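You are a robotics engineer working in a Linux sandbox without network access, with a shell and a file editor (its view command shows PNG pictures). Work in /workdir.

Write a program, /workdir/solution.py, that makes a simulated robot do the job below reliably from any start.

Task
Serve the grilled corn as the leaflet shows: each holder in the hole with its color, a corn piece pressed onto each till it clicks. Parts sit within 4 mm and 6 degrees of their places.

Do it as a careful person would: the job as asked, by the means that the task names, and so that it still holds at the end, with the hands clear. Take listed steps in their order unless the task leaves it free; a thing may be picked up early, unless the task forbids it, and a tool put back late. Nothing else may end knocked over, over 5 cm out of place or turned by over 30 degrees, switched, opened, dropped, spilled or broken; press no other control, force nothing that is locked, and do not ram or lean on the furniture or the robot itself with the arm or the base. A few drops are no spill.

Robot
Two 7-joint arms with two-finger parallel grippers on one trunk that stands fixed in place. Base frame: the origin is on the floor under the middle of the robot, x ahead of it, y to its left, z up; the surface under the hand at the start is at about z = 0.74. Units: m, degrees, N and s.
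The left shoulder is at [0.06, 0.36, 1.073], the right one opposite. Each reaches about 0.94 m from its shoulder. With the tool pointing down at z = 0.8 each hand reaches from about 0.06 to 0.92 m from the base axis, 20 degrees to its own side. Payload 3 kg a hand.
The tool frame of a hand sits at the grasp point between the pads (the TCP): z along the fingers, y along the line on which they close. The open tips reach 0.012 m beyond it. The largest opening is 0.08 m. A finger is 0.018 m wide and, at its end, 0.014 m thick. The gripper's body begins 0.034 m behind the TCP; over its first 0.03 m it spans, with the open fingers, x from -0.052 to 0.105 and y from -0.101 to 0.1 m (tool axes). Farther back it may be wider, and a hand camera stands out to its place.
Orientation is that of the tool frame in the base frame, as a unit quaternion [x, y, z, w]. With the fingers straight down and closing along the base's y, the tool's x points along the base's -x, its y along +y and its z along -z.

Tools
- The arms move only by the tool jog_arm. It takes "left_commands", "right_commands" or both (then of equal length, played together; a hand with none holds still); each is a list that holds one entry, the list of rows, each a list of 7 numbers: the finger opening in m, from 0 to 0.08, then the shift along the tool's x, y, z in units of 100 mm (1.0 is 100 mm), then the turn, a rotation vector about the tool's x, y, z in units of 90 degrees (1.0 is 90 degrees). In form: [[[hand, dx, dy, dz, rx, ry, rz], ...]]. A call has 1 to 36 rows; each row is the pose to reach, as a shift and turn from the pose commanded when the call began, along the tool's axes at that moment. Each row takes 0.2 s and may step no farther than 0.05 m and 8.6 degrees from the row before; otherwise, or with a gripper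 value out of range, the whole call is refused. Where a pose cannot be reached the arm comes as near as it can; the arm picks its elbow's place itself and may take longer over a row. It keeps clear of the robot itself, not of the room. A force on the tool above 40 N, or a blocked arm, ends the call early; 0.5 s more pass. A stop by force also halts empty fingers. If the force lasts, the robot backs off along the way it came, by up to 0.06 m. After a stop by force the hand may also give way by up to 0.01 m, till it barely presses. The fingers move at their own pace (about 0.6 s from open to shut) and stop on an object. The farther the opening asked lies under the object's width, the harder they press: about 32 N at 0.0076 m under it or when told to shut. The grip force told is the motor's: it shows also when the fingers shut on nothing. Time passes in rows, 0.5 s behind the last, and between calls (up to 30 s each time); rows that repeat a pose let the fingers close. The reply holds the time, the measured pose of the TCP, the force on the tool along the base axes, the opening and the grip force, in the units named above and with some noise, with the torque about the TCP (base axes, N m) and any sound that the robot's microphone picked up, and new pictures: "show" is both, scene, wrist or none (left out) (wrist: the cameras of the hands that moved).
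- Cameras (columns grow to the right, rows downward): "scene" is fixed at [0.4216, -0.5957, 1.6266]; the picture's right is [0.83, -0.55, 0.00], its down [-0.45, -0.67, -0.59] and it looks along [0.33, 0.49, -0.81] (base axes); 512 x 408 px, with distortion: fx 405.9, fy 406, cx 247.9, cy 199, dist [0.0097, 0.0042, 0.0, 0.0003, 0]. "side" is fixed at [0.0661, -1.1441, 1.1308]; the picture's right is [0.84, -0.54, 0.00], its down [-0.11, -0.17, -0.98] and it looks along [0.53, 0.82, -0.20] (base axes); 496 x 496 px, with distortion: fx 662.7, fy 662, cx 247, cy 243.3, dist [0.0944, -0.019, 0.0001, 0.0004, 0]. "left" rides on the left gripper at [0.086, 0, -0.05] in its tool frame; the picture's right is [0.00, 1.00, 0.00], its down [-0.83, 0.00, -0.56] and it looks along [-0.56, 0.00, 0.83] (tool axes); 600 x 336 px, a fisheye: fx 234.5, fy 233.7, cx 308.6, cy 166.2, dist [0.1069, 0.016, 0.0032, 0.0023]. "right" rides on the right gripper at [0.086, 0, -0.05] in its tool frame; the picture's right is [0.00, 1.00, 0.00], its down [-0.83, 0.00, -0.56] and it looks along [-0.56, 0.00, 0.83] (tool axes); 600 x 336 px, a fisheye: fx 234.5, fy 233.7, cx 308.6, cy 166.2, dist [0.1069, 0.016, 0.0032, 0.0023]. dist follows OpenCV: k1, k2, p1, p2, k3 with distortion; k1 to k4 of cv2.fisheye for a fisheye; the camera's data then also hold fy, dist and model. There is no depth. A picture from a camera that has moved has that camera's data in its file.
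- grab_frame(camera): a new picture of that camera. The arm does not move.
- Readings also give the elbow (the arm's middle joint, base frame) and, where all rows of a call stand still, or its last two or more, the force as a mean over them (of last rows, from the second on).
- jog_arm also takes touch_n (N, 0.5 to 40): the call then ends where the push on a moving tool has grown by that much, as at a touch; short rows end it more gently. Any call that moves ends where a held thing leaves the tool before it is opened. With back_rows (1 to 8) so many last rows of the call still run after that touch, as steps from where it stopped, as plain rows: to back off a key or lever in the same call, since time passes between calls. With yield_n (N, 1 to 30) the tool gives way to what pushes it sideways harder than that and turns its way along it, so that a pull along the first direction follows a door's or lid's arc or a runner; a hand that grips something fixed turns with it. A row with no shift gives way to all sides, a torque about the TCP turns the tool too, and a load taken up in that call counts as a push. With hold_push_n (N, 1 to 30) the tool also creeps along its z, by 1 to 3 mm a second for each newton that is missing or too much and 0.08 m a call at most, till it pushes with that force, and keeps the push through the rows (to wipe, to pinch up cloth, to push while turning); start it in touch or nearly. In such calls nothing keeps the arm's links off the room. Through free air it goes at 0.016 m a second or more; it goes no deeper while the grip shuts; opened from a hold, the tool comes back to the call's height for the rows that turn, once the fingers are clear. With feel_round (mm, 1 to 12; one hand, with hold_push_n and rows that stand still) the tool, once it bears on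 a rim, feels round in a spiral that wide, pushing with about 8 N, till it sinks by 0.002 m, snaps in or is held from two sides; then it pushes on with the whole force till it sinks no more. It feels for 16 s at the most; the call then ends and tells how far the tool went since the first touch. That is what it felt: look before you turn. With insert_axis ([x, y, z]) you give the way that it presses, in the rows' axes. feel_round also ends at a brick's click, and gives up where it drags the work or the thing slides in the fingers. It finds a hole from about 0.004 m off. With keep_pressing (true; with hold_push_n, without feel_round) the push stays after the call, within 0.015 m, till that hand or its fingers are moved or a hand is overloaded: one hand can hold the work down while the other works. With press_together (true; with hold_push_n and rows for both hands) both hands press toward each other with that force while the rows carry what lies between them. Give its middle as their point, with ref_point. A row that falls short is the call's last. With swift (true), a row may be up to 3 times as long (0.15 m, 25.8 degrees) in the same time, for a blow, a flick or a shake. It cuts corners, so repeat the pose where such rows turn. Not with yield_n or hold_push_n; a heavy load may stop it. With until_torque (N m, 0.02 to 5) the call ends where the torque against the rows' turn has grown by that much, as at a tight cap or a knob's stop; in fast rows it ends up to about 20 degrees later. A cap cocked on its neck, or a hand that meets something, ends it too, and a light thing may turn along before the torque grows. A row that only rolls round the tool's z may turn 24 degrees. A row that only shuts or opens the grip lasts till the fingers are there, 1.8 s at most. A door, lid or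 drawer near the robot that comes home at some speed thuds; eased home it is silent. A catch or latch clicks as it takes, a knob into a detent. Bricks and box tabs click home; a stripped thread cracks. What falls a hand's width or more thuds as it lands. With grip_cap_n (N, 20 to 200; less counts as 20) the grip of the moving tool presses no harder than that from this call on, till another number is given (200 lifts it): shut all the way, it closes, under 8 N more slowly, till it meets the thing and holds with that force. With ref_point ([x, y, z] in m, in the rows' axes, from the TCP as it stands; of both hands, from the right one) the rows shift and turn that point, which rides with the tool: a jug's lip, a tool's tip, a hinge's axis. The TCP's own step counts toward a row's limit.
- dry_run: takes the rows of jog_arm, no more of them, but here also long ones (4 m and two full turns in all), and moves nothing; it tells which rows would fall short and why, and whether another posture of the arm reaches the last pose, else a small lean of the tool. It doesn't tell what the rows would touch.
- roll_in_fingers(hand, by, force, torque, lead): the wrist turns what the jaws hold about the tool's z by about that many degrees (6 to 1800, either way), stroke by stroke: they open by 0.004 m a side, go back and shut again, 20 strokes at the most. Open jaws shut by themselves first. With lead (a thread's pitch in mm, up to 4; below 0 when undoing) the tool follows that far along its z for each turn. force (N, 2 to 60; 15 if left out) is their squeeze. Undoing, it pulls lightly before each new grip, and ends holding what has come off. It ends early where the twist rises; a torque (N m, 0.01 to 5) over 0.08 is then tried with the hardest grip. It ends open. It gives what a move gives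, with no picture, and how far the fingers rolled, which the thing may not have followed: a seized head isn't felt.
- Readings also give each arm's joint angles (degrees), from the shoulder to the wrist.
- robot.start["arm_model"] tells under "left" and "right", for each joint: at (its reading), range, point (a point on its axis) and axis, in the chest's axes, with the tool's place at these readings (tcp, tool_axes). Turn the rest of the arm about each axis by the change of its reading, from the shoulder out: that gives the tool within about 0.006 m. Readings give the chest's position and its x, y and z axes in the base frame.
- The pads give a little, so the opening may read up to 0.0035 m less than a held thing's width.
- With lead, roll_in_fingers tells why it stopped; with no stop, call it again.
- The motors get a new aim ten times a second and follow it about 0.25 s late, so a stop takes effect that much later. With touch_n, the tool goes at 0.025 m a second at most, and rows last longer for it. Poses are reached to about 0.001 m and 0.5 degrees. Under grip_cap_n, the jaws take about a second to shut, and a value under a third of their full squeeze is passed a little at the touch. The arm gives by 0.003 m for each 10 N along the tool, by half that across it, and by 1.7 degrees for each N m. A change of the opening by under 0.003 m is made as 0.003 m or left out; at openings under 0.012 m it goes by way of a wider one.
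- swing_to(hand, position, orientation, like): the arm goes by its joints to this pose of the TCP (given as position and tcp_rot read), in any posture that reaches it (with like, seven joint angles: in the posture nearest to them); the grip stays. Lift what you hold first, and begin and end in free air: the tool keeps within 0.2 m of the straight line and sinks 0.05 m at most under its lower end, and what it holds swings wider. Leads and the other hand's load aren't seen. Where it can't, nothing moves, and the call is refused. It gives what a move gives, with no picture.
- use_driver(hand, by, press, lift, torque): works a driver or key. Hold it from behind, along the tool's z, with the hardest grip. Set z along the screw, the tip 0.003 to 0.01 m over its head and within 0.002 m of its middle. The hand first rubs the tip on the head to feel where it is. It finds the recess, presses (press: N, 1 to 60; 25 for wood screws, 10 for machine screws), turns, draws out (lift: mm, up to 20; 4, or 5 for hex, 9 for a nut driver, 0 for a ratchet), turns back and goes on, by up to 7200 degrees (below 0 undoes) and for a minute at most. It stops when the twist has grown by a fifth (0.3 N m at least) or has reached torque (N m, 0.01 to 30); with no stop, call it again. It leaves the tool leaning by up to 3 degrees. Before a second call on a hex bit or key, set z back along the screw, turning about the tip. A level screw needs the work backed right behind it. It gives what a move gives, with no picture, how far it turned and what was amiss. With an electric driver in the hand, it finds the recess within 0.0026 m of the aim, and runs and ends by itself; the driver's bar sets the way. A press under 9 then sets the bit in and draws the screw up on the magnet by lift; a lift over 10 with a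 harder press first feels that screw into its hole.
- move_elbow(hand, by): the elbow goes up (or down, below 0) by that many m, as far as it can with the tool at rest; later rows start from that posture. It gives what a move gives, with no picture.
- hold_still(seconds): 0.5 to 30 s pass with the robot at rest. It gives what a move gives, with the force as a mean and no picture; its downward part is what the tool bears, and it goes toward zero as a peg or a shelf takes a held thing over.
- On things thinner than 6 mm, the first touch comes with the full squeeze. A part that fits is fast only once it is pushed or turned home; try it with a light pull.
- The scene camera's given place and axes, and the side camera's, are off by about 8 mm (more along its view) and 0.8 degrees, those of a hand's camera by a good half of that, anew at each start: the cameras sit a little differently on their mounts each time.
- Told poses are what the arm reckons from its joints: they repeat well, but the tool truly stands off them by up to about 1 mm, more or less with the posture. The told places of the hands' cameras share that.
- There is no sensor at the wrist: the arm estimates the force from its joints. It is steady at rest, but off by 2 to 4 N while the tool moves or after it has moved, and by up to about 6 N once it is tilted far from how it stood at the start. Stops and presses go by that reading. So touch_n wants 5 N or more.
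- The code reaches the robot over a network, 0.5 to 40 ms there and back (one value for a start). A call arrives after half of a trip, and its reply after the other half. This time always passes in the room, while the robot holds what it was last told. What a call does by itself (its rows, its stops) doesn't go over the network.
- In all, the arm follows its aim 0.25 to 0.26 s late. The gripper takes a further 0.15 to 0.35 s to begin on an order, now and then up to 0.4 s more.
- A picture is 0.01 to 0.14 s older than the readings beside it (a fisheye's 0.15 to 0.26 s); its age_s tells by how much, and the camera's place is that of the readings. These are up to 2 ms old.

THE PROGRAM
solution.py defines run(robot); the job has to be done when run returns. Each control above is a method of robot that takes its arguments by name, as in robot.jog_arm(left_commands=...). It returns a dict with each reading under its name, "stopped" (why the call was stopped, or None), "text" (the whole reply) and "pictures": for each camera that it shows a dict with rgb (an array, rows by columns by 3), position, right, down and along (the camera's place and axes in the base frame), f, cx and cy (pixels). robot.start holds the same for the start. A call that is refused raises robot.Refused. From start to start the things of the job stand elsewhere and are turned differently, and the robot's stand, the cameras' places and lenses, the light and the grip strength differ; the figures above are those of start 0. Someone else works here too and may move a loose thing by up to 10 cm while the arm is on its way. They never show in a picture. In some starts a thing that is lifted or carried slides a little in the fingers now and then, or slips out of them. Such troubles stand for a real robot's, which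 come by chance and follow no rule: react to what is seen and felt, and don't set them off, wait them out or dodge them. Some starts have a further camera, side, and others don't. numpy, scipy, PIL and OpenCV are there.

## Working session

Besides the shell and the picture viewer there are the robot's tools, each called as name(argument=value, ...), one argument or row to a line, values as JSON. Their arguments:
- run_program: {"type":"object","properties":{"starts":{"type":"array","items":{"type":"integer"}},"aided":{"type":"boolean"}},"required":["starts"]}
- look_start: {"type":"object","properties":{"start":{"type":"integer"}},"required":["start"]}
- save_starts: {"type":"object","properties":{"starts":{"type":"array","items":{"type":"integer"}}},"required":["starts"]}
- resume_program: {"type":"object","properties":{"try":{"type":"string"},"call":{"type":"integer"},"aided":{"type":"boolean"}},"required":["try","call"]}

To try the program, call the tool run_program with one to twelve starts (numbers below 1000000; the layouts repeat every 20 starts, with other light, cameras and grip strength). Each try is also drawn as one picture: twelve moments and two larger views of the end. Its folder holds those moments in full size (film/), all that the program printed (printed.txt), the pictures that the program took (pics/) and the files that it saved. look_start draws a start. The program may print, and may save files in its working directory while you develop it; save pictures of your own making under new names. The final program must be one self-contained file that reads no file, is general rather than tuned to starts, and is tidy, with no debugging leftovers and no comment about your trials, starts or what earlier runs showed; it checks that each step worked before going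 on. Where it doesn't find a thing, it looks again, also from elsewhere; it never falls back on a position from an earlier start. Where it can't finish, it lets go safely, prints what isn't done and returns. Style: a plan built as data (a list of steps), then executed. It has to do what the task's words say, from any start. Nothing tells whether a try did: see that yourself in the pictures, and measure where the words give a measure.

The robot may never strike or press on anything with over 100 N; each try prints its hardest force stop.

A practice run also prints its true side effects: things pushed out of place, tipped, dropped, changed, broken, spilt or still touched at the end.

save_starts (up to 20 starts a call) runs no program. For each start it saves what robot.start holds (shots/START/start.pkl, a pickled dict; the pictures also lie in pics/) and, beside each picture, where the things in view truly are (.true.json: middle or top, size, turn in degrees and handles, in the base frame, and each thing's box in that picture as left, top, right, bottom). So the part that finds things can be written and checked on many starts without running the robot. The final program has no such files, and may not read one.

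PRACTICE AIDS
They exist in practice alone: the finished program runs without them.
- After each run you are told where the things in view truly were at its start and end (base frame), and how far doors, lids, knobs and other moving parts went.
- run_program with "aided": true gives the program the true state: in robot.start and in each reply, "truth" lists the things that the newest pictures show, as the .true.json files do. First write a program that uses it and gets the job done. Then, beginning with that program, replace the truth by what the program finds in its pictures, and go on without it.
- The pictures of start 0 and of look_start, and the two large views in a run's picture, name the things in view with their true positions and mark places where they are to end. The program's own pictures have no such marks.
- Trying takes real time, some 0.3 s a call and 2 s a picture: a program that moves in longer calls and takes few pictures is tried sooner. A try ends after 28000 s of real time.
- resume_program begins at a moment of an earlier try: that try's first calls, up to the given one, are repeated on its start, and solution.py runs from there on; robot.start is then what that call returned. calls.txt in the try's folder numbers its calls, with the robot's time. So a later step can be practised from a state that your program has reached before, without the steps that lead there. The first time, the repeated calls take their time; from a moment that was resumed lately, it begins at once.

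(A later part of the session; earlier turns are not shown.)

```bash
cd /workdir; cat src/c_arm.py src/d_plan.py
```

```text
# ---------------------------------------------------------------- arms

@dataclass(frozen=True)
class Pose:
    tcp: np.ndarray
    yaw: float
    pitch: float = 0.0

    @property
    def axes(self):
        return tool_axes(self.yaw, self.pitch)

    def raised(self, by):
        return replace(self, tcp=self.tcp + by * UP)

    def backed(self, by):
        return replace(self, tcp=self.tcp - by * self.axes[:, 2])

    def at_height(self, z):
        return replace(self, tcp=at_height(self.tcp, z))

    def towards(self, other, share):
        return Pose(self.tcp + share * (other.tcp - self.tcp), self.yaw + share * (other.yaw - self.yaw),
                    self.pitch + share * (other.pitch - self.pitch))


@dataclass(frozen=True)
class Grip:
    """How a part sits in the hand: its foot in the tool frame, and the pitch at which it is upright."""
    foot: tuple
    lean: float

    @classmethod
    def at(cls, height, lean, short=0.0):
        """The grip at that height on the part, with the TCP stopping short of its axis."""
        return cls(tuple(short * UP - height * cls((), lean).axis), lean)

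    @classmethod
    def of(cls, part, tcp, axes):
        axis = part.axis @ axes
        return cls(tuple((part.foot - tcp) @ axes), np.degrees(np.arctan2(axis[0], -axis[2])))

    @property
    def axis(self):
        return np.array([np.sin(np.radians(self.lean)), 0, -np.cos(np.radians(self.lean))])

    def holding(self, part, tcp, axes):
        return replace(part, foot=tcp + axes @ self.foot, axis=axes @ self.axis)

    def pose(self, part, yaw):
        """The hand's pose on a part, at the yaw nearest to the given one that suits the part's axis."""
        if part.lying:
            yaw += (heading_of(part.axis) - yaw + 90) % 180 - 90
        tilt = np.degrees(np.arctan2(part.axis @ level(yaw), part.axis[2]))
        pitch = (self.lean + tilt + 180) % 360 - 180
        return Pose(part.foot - tool_axes(yaw, pitch) @ self.foot, yaw, pitch)


class Arm:
    def __init__(self, robot, side):
        self.robot, self.side, self.camera = robot, side, Camera()
        model, chest = robot.start["arm_model"][side], np.array(robot.start["chest axes"])
        self.model = {key: np.array(model[key]) @ chest for key in ("point", "axis", "tcp", "tool_axes")}
        for key in ("point", "tcp"):
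            self.model[key] += robot.start["chest position"]
        self.zero, self.limits = np.array(model["at"]), np.array(model["range"])
        self.shoulder, self.sense = self.model["point"][0], np.sign(self.model["axis"][0][2])
        self.pose = Pose(np.zeros(3), 0.0)
        self.read(robot.start)
        self.opening = min(self.width, 0.08)

    # -- what the arm can reach

    def azimuth(self, point):
        return heading_of(point - self.shoulder)

    def forward(self, joints):
        rotation, shift, points, axes = np.eye(3), np.zeros(3), [], []
        for point, axis, angle in zip(self.model["point"], self.model["axis"], joints - self.zero):
            points.append(rotation @ point + shift)
            axes.append(rotation @ axis)
            rotation = rotation @ turn(axis, angle)
            shift = points[-1] - rotation @ point
        return rotation @ self.model["tcp"] + shift, rotation @ self.model["tool_axes"].T, np.array(points), np.array(axes)

    def wrist_for(self, pose):
        """Where the wrist is at a pose with the elbow up; None unless it is well within the joints' ranges."""
        if np.linalg.norm(pose.backed(0.207).tcp - self.shoulder) > 0.8:
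            return None
        azimuth, free, goal = self.azimuth(pose.tcp), [0, 1, 3, 4, 5, 6], pose.axes
        joints = np.array([self.sense * azimuth, 25, 0, 100, 0, 55, self.sense * (azimuth - pose.yaw)])
        for _ in range(30):
            tcp, axes, points, joint_axes = self.forward(joints)
            error = np.concatenate([pose.tcp - tcp, 0.3 * Rotation.from_matrix(goal @ axes.T).as_rotvec()])
            if np.linalg.norm(error) < 0.0005:
                break
            jacobian = np.hstack([np.cross(joint_axes, tcp - points), 0.3 * joint_axes])[free]
            step = np.degrees(np.linalg.solve(jacobian @ jacobian.T + 1e-4 * np.eye(6), jacobian @ error))
            joints[free] += step * min(1, 20 / np.abs(step).max())
        else:
            return None
        within = np.all((joints > self.limits[:, 0] + 10) & (joints < self.limits[:, 1] - 10))
        return points[5] if within and joints[3] > 49 and abs(joints[4]) < 100 and joints[5] > 3 else None

    # -- moving

    def read(self, reply):
        self.tcp, self.width = np.array(reply[self.side + "_position"]), reply[self.side + "_width"]
        self.axes = Rotation.from_quat(reply[self.side + "_tcp_rot"]).as_matrix()
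        yaw = self.pose.yaw + (heading_of(self.axes[:, 1]) - 90 - self.pose.yaw + 180) % 360 - 180
        self.pose = Pose(self.tcp, yaw, np.degrees(np.arctan2(self.axes[2, 0], -self.axes[2, 2])))
        return reply

    def jog(self, rows, **options):
        commands = {self.side + "_commands": [[[float(v) for v in (self.opening, *row)] for row in rows]]}
        try:
            reply = self.read(self.robot.jog_arm(**commands, **options))
        except self.robot.Refused as refusal:
            raise Trouble(f"a move was refused: {refusal}") from refusal
        if "left the tool" in (reply["stopped"] or ""):
            raise Trouble("the part slipped out of the fingers")
        return reply

    def still(self, rows, **options):
        return self.jog([[0] * 6] * rows, **options)

    def slide(self, goal, step=0.035, **options):
        """Goes straight towards a pose until it is there or is stopped; gives the last reply."""
        while True:
            start = self.pose
            turning = np.hypot(goal.yaw - start.yaw, goal.pitch - start.pitch)
            count = int(max(np.linalg.norm(goal.tcp - start.tcp) / step, turning / 7)) + 1
            poses = [start.towards(goal, i / count) for i in range(1, min(count, 24) + 1)]
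            reply = self.jog([[*(pose.tcp - self.tcp) @ self.axes * 10,
                               *Rotation.from_matrix(self.axes.T @ pose.axes).as_rotvec(degrees=True) / 90]
                              for pose in poses], **options)
            if reply["stopped"] or count <= 24 or np.linalg.norm(self.tcp - poses[-1].tcp) > 0.02:
                return reply

    def move(self, goal, within=0.004, step=0.035):
        """Goes to a pose through free air."""
        for _ in range(3):
            stopped = self.slide(goal, step)["stopped"]
            if stopped:
                raise Trouble(f"the {self.side} arm was stopped: {stopped}")
            askew = Rotation.from_matrix(self.axes.T @ goal.axes).magnitude()
            if np.linalg.norm(goal.tcp - self.tcp) < within and askew < 8 * within:
                return
        if np.linalg.norm(goal.tcp - self.tcp) > 0.004 or askew > 0.04:
            raise Trouble(f"the {self.side} arm falls short of a pose")

    def feel_towards(self, goal, force=7, step=0.005):
        """Goes slowly to a pose; tells whether it touched something on the way."""
        return bool(self.slide(goal, step, touch_n=force)["stopped"])

    def fingers(self, opening):
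        if opening != self.opening:
            self.opening = opening
            self.still(2)

    def press_down(self, force, rows, **options):
        return self.still(rows, hold_push_n=force, insert_axis=[float(v) for v in -UP @ self.axes], **options)

    def look(self):
        reply = self.still(1, show="wrist")
        return Picture(reply["pictures"][self.side], self.camera, self.tcp, self.axes, self.width)


# ---------------------------------------------------------------- choosing grips and routes

def spike_grip(lean):
    """On a holder's spike, with the finger tips just clear of the head."""
    a = np.radians(abs(lean))
    return Grip.at(HEAD_TOP + 0.0015 + 0.012 * np.cos(a) + 0.009 * np.sin(a), lean)


# Small leans lengthen the reach; large ones turn a part between lying and standing.
GRIPS = {HOLDER: [spike_grip(lean) for lean in (0, -8, -14, -20, -42, 50)],
         CORN: [Grip.at(0.052, lean) for lean in (0, -8, -14, -20)]
         + [Grip.at(0.052, lean, 0.004) for lean in (-41, 65)]
         + [Grip.at(0.036, lean, 0.002) for lean in (-90, 90)] + [Grip.at(0.02, 139, 0.004)]}
OPEN_TO_PICK = {HOLDER: 0.03, CORN: 0.08}
OPEN_TO_LEAVE = {HOLDER: 0.025, CORN: 0.066}
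LOOK_BACK = {HOLDER: 0.07, CORN: 0.085}    # how far the hand stands back for its look before a pick


@dataclass(eq=False)
class Transfer:
    """One pick and place: to a hole of the stand or, with no hole, to a spot on the table."""
    arm: Arm
    grip: Grip
    part: Part
    pick: Pose
    goal: Part
    hole: str


class Planner:
    """Finds hand poses that are in reach and clear of the things on the table."""

    def __init__(self, balls, clutter, far):
        self.balls, self.clutter, self.far = balls, clutter, far
        self.known = {}

    @staticmethod
    def gap(pose, boxes, balls):
        local = (balls[:, :3] - pose.tcp) @ pose.axes
        outside = np.maximum(np.maximum(boxes[:, None, 0] - local, local - boxes[:, None, 1]), 0)
        return np.min(np.linalg.norm(outside, axis=-1) - balls[:, 3], initial=1.0)

    def room_behind(self, points):
        """Behind the work stands the leaflet, leaning back."""
        return np.min(self.far + 0.36 * (points[..., 2] - TABLE) - points[..., 0])

    def clearance(self, pose, opening):
        boxes = hand_boxes(opening)
        corners = pose.tcp + box_corners(boxes) @ pose.axes.T
        if corners[:4, :, 2].min() < TABLE + 0.001 or corners[4:, :, 2].min() < TRAY_RIM + 0.002:
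            return 0.0
        return min(self.gap(pose, boxes, self.balls), self.room_behind(corners) + 0.01)

    def in_reach(self, arm, pose):
        wrist = arm.wrist_for(pose)
        return (wrist is not None and wrist[2] > TABLE + 0.14 and self.room_behind(wrist) > 0.07
                and np.min(np.linalg.norm(self.balls[:, :3] - wrist, axis=1) - self.balls[:, 3], initial=1.0) > 0.13)

    def allows(self, arm, pose):
        return self.clearance(pose, arm.opening) > 0.01 and self.in_reach(arm, pose)

    def best_pose(self, arm, part, grip, picking):
        """The (cost, pose) at which to pick up or to put down the part, or None."""
        key = (arm, part, grip, picking)
            self.known[key] = self.seek_pose(*key)

    def seek_pose(self, arm, part, grip, picking):
        azimuth = arm.azimuth(part.middle)
        opening = (OPEN_TO_PICK if picking else OPEN_TO_LEAVE)[part.shape]
        options = []
        for turned in range(-180, 181, 180) if part.lying else range(-195, 196, 15):
            pose = grip.pose(part, azimuth + turned)
            if not -43 < pose.pitch < 68:
                continue
            way = [pose, pose.backed(LOOK_BACK[part.shape]) if picking else pose.raised(0.06), pose.raised(0.12)]
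            clearance = min(self.clearance(p, opening) for p in way[:2])
            if clearance > 0.003:
                brushes = self.gap(pose, hand_boxes(opening), self.clutter) < 0
                cost = abs(pose.yaw - azimuth) / 90 + abs(pose.pitch) / 12 + 12 * ramp(clearance, 0.014, 0) ** 2 + 3 * brushes
                options.append((cost, way))
        for cost, way in sorted(options, key=lambda option: option[0]):
            if all(self.in_reach(arm, pose) for pose in way):
                return cost, way[0]
        return None

    def transfer(self, arms, part, goal, hole=None):
        """The cheapest single pick and place that takes the part to the goal, or None."""
        best = (np.inf, None)
        for arm, grip in itertools.product(arms, GRIPS[part.shape]):
            if hole and part.shape is CORN and abs(grip.lean) > 25:
                continue
            if sum(abs(grip.pose(p, 0).pitch) for p in (part, goal) if not p.lying) / 12 >= best[0]:
                continue
            pick = self.best_pose(arm, part, grip, True)
            place = pick and self.best_pose(arm, goal, grip, False)
            if place and pick[0] + place[0] < best[0]:
                best = (pick[0] + place[0], Transfer(arm, grip, part, pick[1], goal, hole))
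        return best[1]

    def first_leg(self, arms, part, goal, hole, upright_stops, lying_stops):
        """The first transfer of a short route to the goal. Stops are (pose of the part, hole or None)."""
        direct = self.transfer(arms, part, goal, hole)
        if direct:
            return direct
        for stop, stop_hole in upright_stops:
            leg = self.transfer(arms, part, stop, stop_hole)
            if leg and self.transfer(arms, stop, goal, hole):
                return leg
        for stop, stop_hole in lying_stops:
            leg = self.transfer(arms, part, stop, stop_hole)
            if leg and any(self.transfer(arms, stop, *onward) for onward in upright_stops or [(goal, hole)]):
                return leg
        return None
```

```bash
cd /workdir; cat src/e_job.py; cat dev/trace.py dev/build.sh dev/ev.py dev/rv.py
```

```text
# ---------------------------------------------------------------- the job

# Hand positions (x, y towards the arm's own side, z) and pitches for looking over the table.
SURVEYS = [[((0.47, 0.42, 1.03), 0), ((0.73, 0.33, 1.03), 0), ((0.57, 0.08, 1.05), 0)],
           [((0.68, 0.46, 1.02), 0), ((0.66, 0.14, 1.03), 10), ((0.45, 0.22, 1.03), 15)],
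           [((0.50, 0.58, 1.05), 10), ((0.76, 0.22, 1.02), 0), ((0.48, 0.02, 1.05), 10)]]
PARKED = (0.38, 0.46, 1.08)
# Yaw, pitch, height and the distance short of the stand's middle for calibrating a camera.
CALIBRATION_VIEWS = [(-65, 0, 0.97, 0.04), (-10, -18, 0.98, 0.10), (0, 0, 0.92, 0.02), (10, 18, 0.98, -0.03), (65, 0, 0.97, 0.04)]
TRIES_PER_PART = 2


class Job:
    def __init__(self, robot):
        self.arms = [Arm(robot, "left"), Arm(robot, "right")]
        self.stand = None
        self.loose = []                                  # parts that are not yet at their places
        self.done = {HOLDER: set(), CORN: set()}         # colours of the holes that have theirs
        self.load = None                                 # the transfer whose part is in a hand
        self.grid = table_grid(0.01, TABLE)
        self.bare = np.zeros(self.grid.shape[:2])        # where bare table was seen
        self.flat = np.zeros(self.grid.shape[:2])        # where table, wood or corn was seen
        self.surveys = itertools.cycle(SURVEYS[1:] + SURVEYS[:1])

    # -- what is on the table

    def seat(self, shape, hole):
        return self.stand.seat(shape, hole, hole if shape is HOLDER else "corn")

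    def seated(self):
        return [self.seat(shape, hole) for shape, holes in self.done.items() for hole in holes]

    def planner(self, without=None):
        parts = [part for part in self.loose + self.seated() if part is not without]
        balls = np.concatenate([self.stand.balls(), *(part.balls() for part in parts)])
        clutter = self.grid[::2, ::2][cv2.blur(self.flat, (5, 5))[::2, ::2] < 0.65]
        clutter = np.insert(clutter + 0.022 * UP, 3, 0.013, axis=1)
        far = max(self.stand.balls()[:, 0].max() + 0.01, *(part.middle[0] + 0.035 for part in self.loose), self.far_seen)
        return Planner(balls, clutter, far)

    def free_spots(self, part, goal):
        """Bare places on the table, the handiest first."""
        bare = cv2.erode(self.bare, cv2.getStructuringElement(cv2.MORPH_ELLIPSE, (11, 11)), borderValue=0) > 0.6
        spots, planner = self.grid[::3, ::3][bare[::3, ::3]], self.planner(part)
        room = np.min(np.linalg.norm(spots[:, None, :2] - planner.balls[:, :2], axis=-1) - planner.balls[:, 3], axis=1)
        spots = spots[(room > 0.06) & (spots[:, 0] < planner.far - 0.06) & (spots[:, 0] > 0.42)]
        chosen = []
        for spot in sorted(spots, key=lambda s: apart(s, part.middle) + apart(s, goal.middle)):
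            if all(apart(spot, other) > 0.05 for other in chosen):
                chosen.append(spot)
        return chosen[:16]

    # -- moving about

    def travel(self, arm, goal):
        """Up, across and down to a pose, over everything near the way, with the other arm parked."""
        for other in self.arms:
            if other is not arm:
                self.park(other)
        self.fly(arm, goal)

    def fly(self, arm, goal):
        start, height = arm.pose, 0.0
        steps = [start.towards(goal, share) for share in np.linspace(0, 1, 12)]
        if self.stand is None:
            height = max(start.tcp[2], goal.tcp[2])
        elif apart(start.tcp, goal.tcp) > 0.012 or np.hypot(goal.yaw - start.yaw, goal.pitch - start.pitch) > 8:
            balls = self.planner().balls
            for pose in steps:
                near = balls[np.linalg.norm(balls[:, :2] - pose.tcp[:2], axis=1) < 0.17]
                hang = -(box_corners(hand_boxes(0.08)) @ pose.axes[2]).min()
                if self.holds(arm):
                    held = self.load.grip.holding(self.load.part, np.zeros(3), pose.axes).balls()
                    hang = max(hang, np.max(held[:, 3] - held[:, 2]))
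                height = max(height, np.max(near[:, 2] + near[:, 3], initial=SOCKET_TOP + 0.01) + hang + 0.018)
        if start.tcp[2] < height - 0.004:
            arm.move(start.at_height(height))
        if goal.tcp[2] < height - 0.004:
            arm.move(goal.at_height(height))
        arm.move(goal)

    def holds(self, arm):
        return self.load is not None and self.load.arm is arm

    def park(self, arm):
        place = Pose(np.array(PARKED) * [1, -arm.sense, 1], 0.0)
        if np.linalg.norm(arm.tcp - place.tcp) > 0.02:
            arm.move(arm.pose.at_height(max(arm.tcp[2], 0.97)), within=0.02) if arm.tcp[2] < 0.95 else None
            self.fly(arm, place)

    def look_from(self, arm, pose):
        """A picture from the pose, or from the nearest one towards the shoulder that is allowed."""
        if self.stand is not None:
            planner, inwards = self.planner(), -level(arm.azimuth(pose.tcp))
            poses = (replace(pose, tcp=pose.tcp + inwards * back + UP * up)
                     for up in (0, 0.05) for back in np.arange(0, 0.25, 0.02))
            pose = next((p for p in poses if planner.allows(arm, p)), None)
            if pose is None:
                raise Trouble("no place to look from")
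        self.travel(arm, pose)
        return arm.look()

    # -- looking

    def survey(self, arm, views):
        pictures = [self.look_from(arm, Pose(np.array(place) * [1, -arm.sense, 1], 0.0, pitch)) for place, pitch in views]
        if self.holds(arm):
            for picture in pictures:
                picture.hide(self.load.grip.holding(self.load.part, picture.tcp, picture.axes))
        return pictures

    def set_up_camera(self, arm):
        """Finds the stand, calibrates the arm's camera on it, and gives the pictures of the arm's side."""
        pictures = []
        for views in SURVEYS:
            pictures = self.survey(arm, views)
            score, stand = locate_stand(pictures)
            if score < 0.7:
                continue
            self.stand = stand = replace(stand, colours=ring_colours(pictures, stand))
            outwards = arm.azimuth(stand.centre) / 2
            close = [self.look_from(arm, Pose(at_height(stand.centre - short * level(outwards + yaw), z), outwards + yaw, pitch))
                     for yaw, pitch, z, short in CALIBRATION_VIEWS]
            self.stand, misfit = calibrate(arm.camera, close, stand)
            note("cal", arm, misfit, self.stand)
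            if misfit < 1.0:
                self.stand.colours = ring_colours(close, self.stand)
                return pictures
            arm.camera.mount = np.zeros(6)
        raise Trouble("the stand was not found")

    def chart_table(self, pictures):
        for picture in pictures:
            table, shown = picture.seen("table", self.grid)
            others = np.maximum(picture.seen("wood", self.grid)[0], picture.seen("corn", self.grid)[0])
            self.bare = np.maximum(self.bare, table * shown)
            self.flat = np.maximum(self.flat, np.maximum(table, others) * shown)

    def find_holders(self, pictures):
        """Looks for every holder: on its tray, in a hole of the stand or, failing these, lying about."""
        for colour in COLOURS:
            if colour in self.done[HOLDER] or (self.load and self.load.part.colour == colour):
                continue
            empty = [hole for hole in COLOURS if hole not in self.done[HOLDER]]
            found = (find_parts(pictures, HOLDER, colour, 1, lying=False)
                     + [settle(pictures, self.stand.seat(HOLDER, hole, colour), 0.003) for hole in empty])
            if max(part.score for part in found) < 0.65:
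                found += find_parts(pictures, HOLDER, colour, 1)
            best = max(found, key=lambda part: part.score)
            self.loose = [part for part in self.loose if part.colour != colour]
            if best.score > 0.6 and apart(best.foot, self.stand.hole(colour)) < 0.008:
                self.done[HOLDER].add(colour)
            elif best.score > 0.55:
                self.loose.append(best)

    def find_corn(self, pictures):
        for picture, hole in itertools.product(pictures, self.done[CORN]):
            picture.hide(self.seat(CORN, hole))
        wanted = len(COLOURS) - len(self.done[CORN]) - bool(self.load and self.load.part.shape is CORN)
        self.loose = [part for part in self.loose if part.shape is not CORN] + find_parts(pictures, CORN, "corn", wanted)

    def take_stock(self):
        pictures = [picture for arm in self.arms for picture in self.set_up_camera(arm)]
        self.chart_table(pictures)
        self.find_holders(pictures)
        self.find_corn(pictures)
        self.far_seen = max([0, *(part.middle[0] + 0.035 for part in self.loose)])
        note("stock", self)

    def look_again(self, shape, around):
        """Surveys the table anew, from other places: with the arm on that side, or with both."""
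        arms = [self.load.arm] if self.load else self.arms if around is None else [self.arms[int(around[1] < 0)]]
        views = next(self.surveys)
        pictures = [picture for arm in arms for picture in self.survey(arm, views)]
        pictures.append(self.look_from(arms[-1], Pose(at_height(self.stand.centre - 0.05 * level(0), 1.02), 0.0)))
        score, stand = locate_stand(pictures)
        if score > 0.6:
            self.stand = replace(self.stand, centre=at_height(stand.centre, self.stand.centre[2]), yaw=stand.yaw)
            bare = [self.stand.ring(hole) for hole in COLOURS if hole not in self.done[HOLDER]]
            self.stand = refine_stand(pictures, self.stand, bare + self.seated())
        if not self.load:
            (self.find_holders if shape is HOLDER else self.find_corn)(pictures)
        note("again", self)

    def tell_ends(self, part):
        """Looks at the ends of a lying corn piece; gives the piece with its bore at its foot."""
        views, darkness = [], {}
        for arm, end in itertools.product(self.arms, (1, -1)):
            yaw = arm.azimuth(part.middle)
            yaw += (heading_of(end * part.axis) - yaw + 180) % 360 - 180
            for z, yaw in itertools.product((0.87, 0.93), (yaw, yaw - 360, yaw + 360)):
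                pose = Pose(at_height(part.middle - end * 0.085 * part.axis, z), yaw)
                if self.planner().allows(arm, pose):
                    views.append((apart(arm.shoulder, part.middle) + abs(yaw - arm.azimuth(part.middle)) / 2000, arm, end, pose))
                    break
        for _, arm, end, pose in sorted(views, key=lambda view: view[0]):
            if end not in darkness and not any(abs(d - 0.3) > 0.15 for d in darkness.values()):
                self.travel(arm, pose)
                picture = arm.look()
                part = self.sight(picture, part)
                darkness[end] = bore_darkness(picture, part.middle - end * part.axis * CORN.length / 2, -end * part.axis)
                note("ends", end, darkness[end], picture, part)
        if not darkness:
            raise Trouble("the ends of the lying corn piece cannot be seen")
        bore_first = darkness.get(1, 0.3) > darkness.get(-1, 0.3)
        return self.update(part, replace(part if bore_first else part.flipped(), end_known=True))

    def update(self, old, new):
        self.loose = [new if part is old else part for part in self.loose]
        return new

    def sight(self, picture, part):
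        """Where a close picture shows the part now; it may have been moved."""
        seen = settle([picture], part, 0.012)
        note("sight", picture, part, seen)
        if seen.score < 0.55:
            others = [p for p in self.loose + self.seated() if p is not part]
            found = [p for p in find_parts([picture], part.shape, part.colour, 5 if part.shape is CORN else 1, part.shape is CORN)
                     if apart(p.middle, part.middle) < 0.13 and p.score > 0.6 and not any(overlap(p, other) for other in others)]
            if not found:
                raise Trouble(f"the {part.colour} part is no longer where it was")
            seen = min(found, key=lambda p: apart(p.middle, part.middle))
        if seen.shape is CORN and not seen.lying and seen.axis[2] > 0:
            darkness = bore_darkness(picture, seen.at(CORN.length), UP)
            note("top", darkness)
            if darkness > 0.4:
                seen = seen.flipped()
        return self.update(part, seen)

    # -- picking and placing

    def choose(self, shape, hole):
        """The next transfer towards filling the hole."""
        goal = self.seat(shape, hole)
        parts = [part for part in self.loose if part.colour == goal.colour]
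        if not parts:
            raise Trouble(f"no {goal.colour} part is in sight")
        for part in sorted(parts, key=lambda p: (p.lying or p.axis[2] < 0, apart(p.middle, goal.middle))):
            if part.lying and shape is CORN and not part.end_known:
                part = self.tell_ends(part)
            spots = self.free_spots(part, goal)
            if shape is CORN:
                upright = [(Part(shape, part.colour, spot, UP), None) for spot in spots]
            else:
                taken = [p.foot for p in self.loose + self.seated()]
                upright = [(self.stand.seat(shape, other, part.colour), other) for other in COLOURS
                           if other != hole and all(apart(foot, self.stand.hole(other)) > 0.02 for foot in taken)]
            lying = [(Part(shape, part.colour, *resting(shape, spot, heading), end_known=True), None)
                     for spot in spots[:6] for heading in range(0, 360, 45)] if part.axis[2] < 0.7 else []
            leg = self.planner(part).first_leg(self.arms, part, goal, hole, upright, lying)
            if leg:
                return leg
        raise Trouble(f"no way was found to the {hole} hole")

    def pick(self, transfer):
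        """Takes the part if it is where the transfer expects it; if it is not, notes its new place."""
        arm, part, shape = transfer.arm, transfer.part, transfer.part.shape
        arm.fingers(OPEN_TO_PICK[shape])
        self.travel(arm, transfer.pick.backed(LOOK_BACK[shape]))
        seen = self.sight(arm.look(), part)
        if apart(seen.middle, part.middle) > 0.006 or angle_between(seen.axis, part.axis) > 10:
            return
        pose = transfer.grip.pose(seen, transfer.pick.yaw)
        arm.move(pose.backed(0.05 if shape is CORN else 0.045), within=0.001)
        touched = arm.feel_towards(pose) and np.linalg.norm(arm.tcp - pose.tcp) > 0.003
        picture = arm.look()
        there = None if touched else settle([picture], seen, 0.006)
        note("there", picture, seen, there)
        if touched or there.score < 0.4 or apart(there.middle, seen.middle) > 0.004:
            arm.move(pose.backed(LOOK_BACK[shape]))
            self.sight(arm.look(), seen)
            return
        arm.fingers(0.0)
        if abs(arm.width - shape.width) > (0.003 if shape is HOLDER else 0.005):
            raise Trouble(f"the fingers closed to {arm.width:.4f} m on the {part.colour} part")
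        self.loose.remove(seen)
        grip = Grip.of(there, arm.tcp, arm.axes)
        self.load = replace(transfer, part=seen, grip=replace(grip, foot=(grip.foot[0], 0.0, grip.foot[2])))
        arm.move(arm.pose.raised(0.04))

    def deliver(self):
        """Brings the held part over its goal, measures both, and sets it in, on or down."""
        load, arm, shape = self.load, self.load.arm, self.load.part.shape
        goal = self.stand.seat(shape, load.hole, load.part.colour) if load.hole else load.goal
        option = self.planner().best_pose(arm, goal, load.grip, False)
        if option is None:
            raise Trouble("the place is out of reach with this grip")
        self.travel(arm, option[1].raised(0.085 if load.hole else 0.04))
        picture = arm.look()
        self.check_load()
        held = in_hand(picture, load.grip.holding(load.part, arm.tcp, arm.axes))
        note("held", picture, load, held)
        grip = Grip.of(held, arm.tcp, arm.axes) if held.score > 0.4 else load.grip
        if load.hole:
            picture.hide(held)
            mark = self.stand.ring(load.hole) if shape is HOLDER else self.seat(HOLDER, load.hole)
            seen = refine([picture], mark, on_table(0.008), above=hidden_under(mark))
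            note("mark", picture, mark, seen)
            if seen.score < 0.4 or apart(seen.foot, mark.foot) > 0.007:
                raise Trouble("the stand is not where it was")
            goal = replace(goal, foot=at_height(seen.foot, goal.foot[2]))
        pose = grip.pose(goal, option[1].yaw)
        (self.set_down if not load.hole else self.insert_holder if shape is HOLDER else self.press_corn)(arm, pose)
        arm.fingers(OPEN_TO_LEAVE[shape])
        self.load = None
        if load.hole and (shape is CORN or load.hole == goal.colour):
            self.done[shape].add(load.hole)
        else:
            self.loose.append(goal)
        arm.move(pose.raised(0.075))

    def check_load(self):
        if self.load.arm.width < self.load.part.shape.width * 0.5:
            raise Trouble("the part slipped out of the fingers")

    def insert_holder(self, arm, seated):
        arm.move(seated.raised(HOLE_DEPTH + 0.008), within=0.0005)
        arm.feel_towards(seated.raised(-0.008))
        note("insert", arm, seated)
        if arm.tcp[2] > seated.tcp[2] + 0.012:
            arm.press_down(8, 3, feel_round=5)
            note("feel", arm, seated)
        self.check_load()
        if arm.tcp[2] > seated.tcp[2] + 0.012:
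            raise Trouble("the holder did not go into the hole")

    def press_corn(self, arm, seated):
        arm.move(seated.raised(HOLDER.length - HEAD_TOP + 0.01), within=0.001)
        heard = arm.slide(seated.raised(-0.01), 0.005, touch_n=7)["text"]
        note("touch", arm, seated)
        if arm.tcp[2] > seated.tcp[2] + 0.02:
            raise Trouble("the corn piece missed the spike")
        for force in (22, 30):
            if "snap" not in heard:
                heard = arm.press_down(force, 9)["text"]
                note("press", arm, seated, heard)
        self.check_load()
        if "snap" not in heard:
            raise Trouble("the corn piece did not click")

    def set_down(self, arm, resting_pose):
        arm.move(resting_pose.raised(0.015))
        touched = arm.feel_towards(resting_pose.raised(-0.012), force=6, step=0.002)
        note("setdown", arm, resting_pose, touched)
        self.check_load()
        if not touched or arm.tcp[2] > resting_pose.tcp[2] + 0.012:
            raise Trouble("the part did not come to rest on the table")

    def back_off(self):
        """After trouble: empty hands open, and all hands rise clear."""
        if self.load and self.load.arm.width < self.load.part.shape.width * 0.5:
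            self.load = None
        for arm in self.arms:
            if not self.holds(arm):
                arm.fingers(max(arm.opening, min(arm.width + 0.025, 0.08)))
            if arm.tcp[2] < 0.95:
                arm.slide(arm.pose.at_height(0.97), 0.02)

    def fill(self, shape, hole):
        """Brings a holder, or a corn piece, to one hole."""
        if shape is CORN and hole not in self.done[HOLDER]:
            return
        troubles, around, lost = 0, None, False
        for _ in range(4 * TRIES_PER_PART):
            if hole in self.done[shape] or troubles == TRIES_PER_PART:
                break
            try:
                if lost:
                    self.look_again(shape, around)
                    lost, around = False, None
                elif self.load:
                    self.deliver()
                else:
                    transfer = self.choose(shape, hole)
                    note("transfer", transfer)
                    around = transfer.part.middle
                    self.pick(transfer)
            except Trouble as trouble:
                print(f"{hole} hole: {trouble}")
                troubles, lost = troubles + 1, True
                self.back_off()

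    def finish(self):
        for arm in self.arms:
            self.park(arm)

    far_seen = 0.0


def note(*args):
    pass


def run(robot):
    job = Job(robot)
    job.take_stock()
    plan = []
    for shape in (HOLDER, CORN):
        middle = np.mean([part.middle for part in job.loose if part.shape is shape] or [job.stand.centre], axis=0)
        shoulder = job.arms[int(middle[1] < 0)].shoulder
        plan += [(job.fill, shape, hole) for hole in sorted(COLOURS, key=lambda c: -apart(job.stand.hole(c), shoulder))]
    plan.append((job.finish,))
    for step, *arguments in plan:
        step(*arguments)
    print("done:", {("holders" if s is HOLDER else "corn"): len(h) for s, h in job.done.items()})


# ---------------------------------------------------------------- development trace (not part of the final program)
import pickle as _pk, time as _time, traceback as _tb
np.set_printoptions(suppress=True, precision=1, linewidth=200)
_LOG = open('trace.txt', 'w'); _PICS = []; _S = dict(truth=[], t=0, n=0)
def _w(*a): print('%5.0f #%d' % (_S['t'], _S['n']), *a, file=_LOG, flush=True)
def _true(part):
    key = 'piece' if part.shape is CORN else 'stand' if part.shape is RING else part.colour + ' corn'
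    T = [t for t in _S['truth'] if key in t['name']]
    if not T: return None
    if part.shape is RING:
        H = Stand(at_height(T[0]['centre'], STAND_TOP), T[0]['yaw']).place(HOLES); h = min(H, key=lambda h: apart(h, part.foot)); return 'err %s' % ((part.foot - h) * 1000)
    t = min(T, key=lambda t: np.linalg.norm(part.middle - t['centre']))
    return 'err %s tilt %s/%.0f' % ((part.middle - t['centre']) * 1000, t.get('tilt'), angle_between(part.axis, UP))
def _p(p): return None if p is None else '%s@%s%s sc %.2f %s' % (p.colour, p.middle * 1000, ' L%.0f' % heading_of(p.axis) if p.lying else ' INV' if p.axis[2] < 0 else '', p.score, _true(p) or '')
def note(tag, *a):
    if tag == 'cal': _w(tag, a[0].side, 'misfit %.2f' % a[1], a[0].camera.mount[:3] * 1000, a[2].centre * 1000, '%.1f' % a[2].yaw, a[2].colours == COLOURS)
    elif tag in ('stock', 'again'): _w(tag, a[0].stand.centre * 1000, '%.1f' % a[0].stand.yaw, *['\n            ' + _p(p) for p in a[0].loose])
    elif tag == 'transfer': t = a[0]; _w('TRANSFER', t.arm.side, t.part.colour, 'lean', t.grip.lean, 'pick yaw %.0f pitch %.0f' % (t.pick.yaw, t.pick.pitch), '->', t.hole, t.goal.middle * 1000, 'lying' if t.goal.lying else '')
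    elif tag in ('sight', 'mark'): _w(' ', tag, _p(a[2]), 'shift', (a[2].middle - a[1].middle) * 1000)
    elif tag == 'there': _w(' ', tag, _p(a[2]), a[2] and (a[2].middle - a[1].middle) * 1000)
    elif tag == 'held':
        g = Grip.of(a[2], a[0].tcp, a[0].axes); _w(' ', tag, _p(a[2]), 'dfoot', (np.array(g.foot) - a[1].grip.foot) * 1000, 'dlean %.1f' % (g.lean - a[1].grip.lean), 'w', a[0].opening, 'yaw %.0f' % a[1].arm.pose.yaw)
    elif tag in ('insert', 'feel', 'touch', 'press', 'setdown'): _w(' ', tag, (a[0].tcp - a[1].tcp) * 1000, _S['F'], [l for l in a[2].split('\n') if 'heard' in l] if tag == 'press' else a[2:])
    elif tag == 'ends': _w(' ', tag, a[0], '%.2f' % a[1])
    else: _w(' ', tag, *['%.2f' % x if isinstance(x, (float, np.floating)) else x for x in a])
    for x in a:
        if isinstance(x, Picture):
            for r in _PICS[::-1]:
                if r['shot'] is x.shot: r['notes'].append((tag, [(p.shape is CORN, p.shape is RING, p.colour, p.foot, p.axis, p.score) for p in a if isinstance(p, Part)])); break
_read = Arm.read
def _r(self, reply):
    _S['t'] = reply['time']; _S['F'] = reply[self.side + '_wrist_force']
    if reply.get('truth') is not None: _S['truth'] = reply['truth']
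    return _read(self, reply)
Arm.read = _r
_jog = Arm.jog
def _j(self, rows, **k):
    _S['n'] += 1
    try: reply = _jog(self, rows, **k)
    except Trouble as e: _w('   !!', e, self.tcp * 1000); raise
    heard = [l for l in reply['text'].split('\n') if 'heard' in l and 'snap' not in l]
    if heard or (reply['stopped'] and 'touch_n' not in k and 'feel_round' not in k): _w('   !!', heard, reply['stopped'], self.tcp * 1000)
    return reply
Arm.jog = _j
_look = Arm.look
def _l(self):
    p = _look(self); shot = p.shot
    _PICS.append(dict(shot=shot, side=self.side, cam=self.camera, p=p.tcp, R=p.axes, width=p.opening, truth=_S['truth'], n=_S['n'], notes=[])); return p
Arm.look = _l
_print = print
def print(*a, **k):
    if 'file' in k: return _print(*a, **k)
    _w('PRINT', *a); _print(*a, **k)
_run = run
def run(robot):
    t0 = _time.process_time()
    try: _run(robot)
    except Exception: _w(_tb.format_exc()); raise
    finally:
        _w('cpu %.0f' % (_time.process_time() - t0))
        for r in _PICS:
            c = r.pop('cam'); r['mount'], r['gain'] = c.mount, c.gain
            r['shot'] = dict(r['shot'], rgb=None)
        _pk.dump(_PICS, open('log.pkl', 'wb'))
#!/bin/bash
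cd /workdir; cat src/*.py dev/trace.py > solution.py; python3 -m py_compile solution.py && wc -l solution.py
import sys,time,pickle,numpy as np,cv2
np.set_printoptions(suppress=True,precision=2,linewidth=200)
import glob,os
src=''.join(open(f).read() for f in sorted(glob.glob('/workdir/src/*.py')))
open('/workdir/dev/sol.py','w').write(src)
sys.path.insert(0,'/workdir/dev')
from sol import *
from logs import log
from mont import mont
STARTS=[1,2,4,5,9,13,16,18]
def pics(L,side,tag,cam): return [Picture(l['pic'],cam,l['p'],l['R'],l['width']) for l in L if l['side']==side and l['tag'].startswith(tag)]
def tru(L,name):
    T={}
    for l in L:
        for t in l['truth']:
            if name in t['name']:
                if not any(np.linalg.norm(np.array(k)-t['centre'])<.02 for k in T): T[tuple(t['centre'])]=t
    return list(T.values())
def draw(pic,parts,scale=2):
    im=cv2.resize(np.clip(pic.rgb*255*(0.5+0.5*pic.clear[...,None]),0,255).astype(np.uint8),None,fx=scale,fy=scale,interpolation=cv2.INTER_CUBIC)[...,::-1].copy()
    for p in parts:
        P,w,c=outline(p.shape,p.foot[None],p.axis[None],pic.pose()[0])
        for u in pic.project(P[0][c[0]]):
            if np.abs(u).max()<2000: cv2.circle(im,tuple(((u+.5)*scale-.5).round().astype(int)),1,(255,0,255) if p.colour not in('purple','red') else (0,255,255),-1)
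    return im
from ev import *
def runlog(run):
    d=glob.glob(f'/workdir/runs/*{run}')[-1] if not os.path.isdir('/workdir/runs/'+run) else '/workdir/runs/'+run
    L=pickle.load(open(d+'/log.pkl','rb'))
    F=sorted([f for f in glob.glob(d+'/pics/*.png') if not os.path.basename(f).startswith('000')],key=lambda f:int(os.path.basename(f).split('_')[0]))
    for r,f in zip(L,F): r['file']=f
    return {r['n']:r for r in L}
def pic(r):
    cam=Camera(); cam.mount,cam.gain=r['mount'],r['gain']
    shot=dict(r['shot'],rgb=cv2.imread(r['file'])[...,::-1].copy())
    return Picture(shot,cam,r['p'],r['R'],r['width'])
def parts(r,last=True):
    out=[]
    for tag,P in r['notes']:
        for c,ring,col,foot,axis,sc in (P[-1:] if last else P): out.append(Part(CORN if c else RING if ring else HOLDER,col,foot,axis,sc))
    return out
def truepart(r,col):
    t=[t for t in r['truth'] if col+' corn' in t['name']][0]; return Part(HOLDER,col,np.array(t['centre'])-.057*UP,UP)
if __name__=='__main__':
    L=runlog(sys.argv[1]); sc=float(sys.argv[3]); ims=[]
    for n in sys.argv[4:]:
        r=L[int(n)]; im=draw(pic(r),parts(r),sc); cv2.putText(im,n,(5,20),0,.7,(255,255,255),2); ims.append(im)
    mont(ims,'../view/a.png',int(sys.argv[2]),1)
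```

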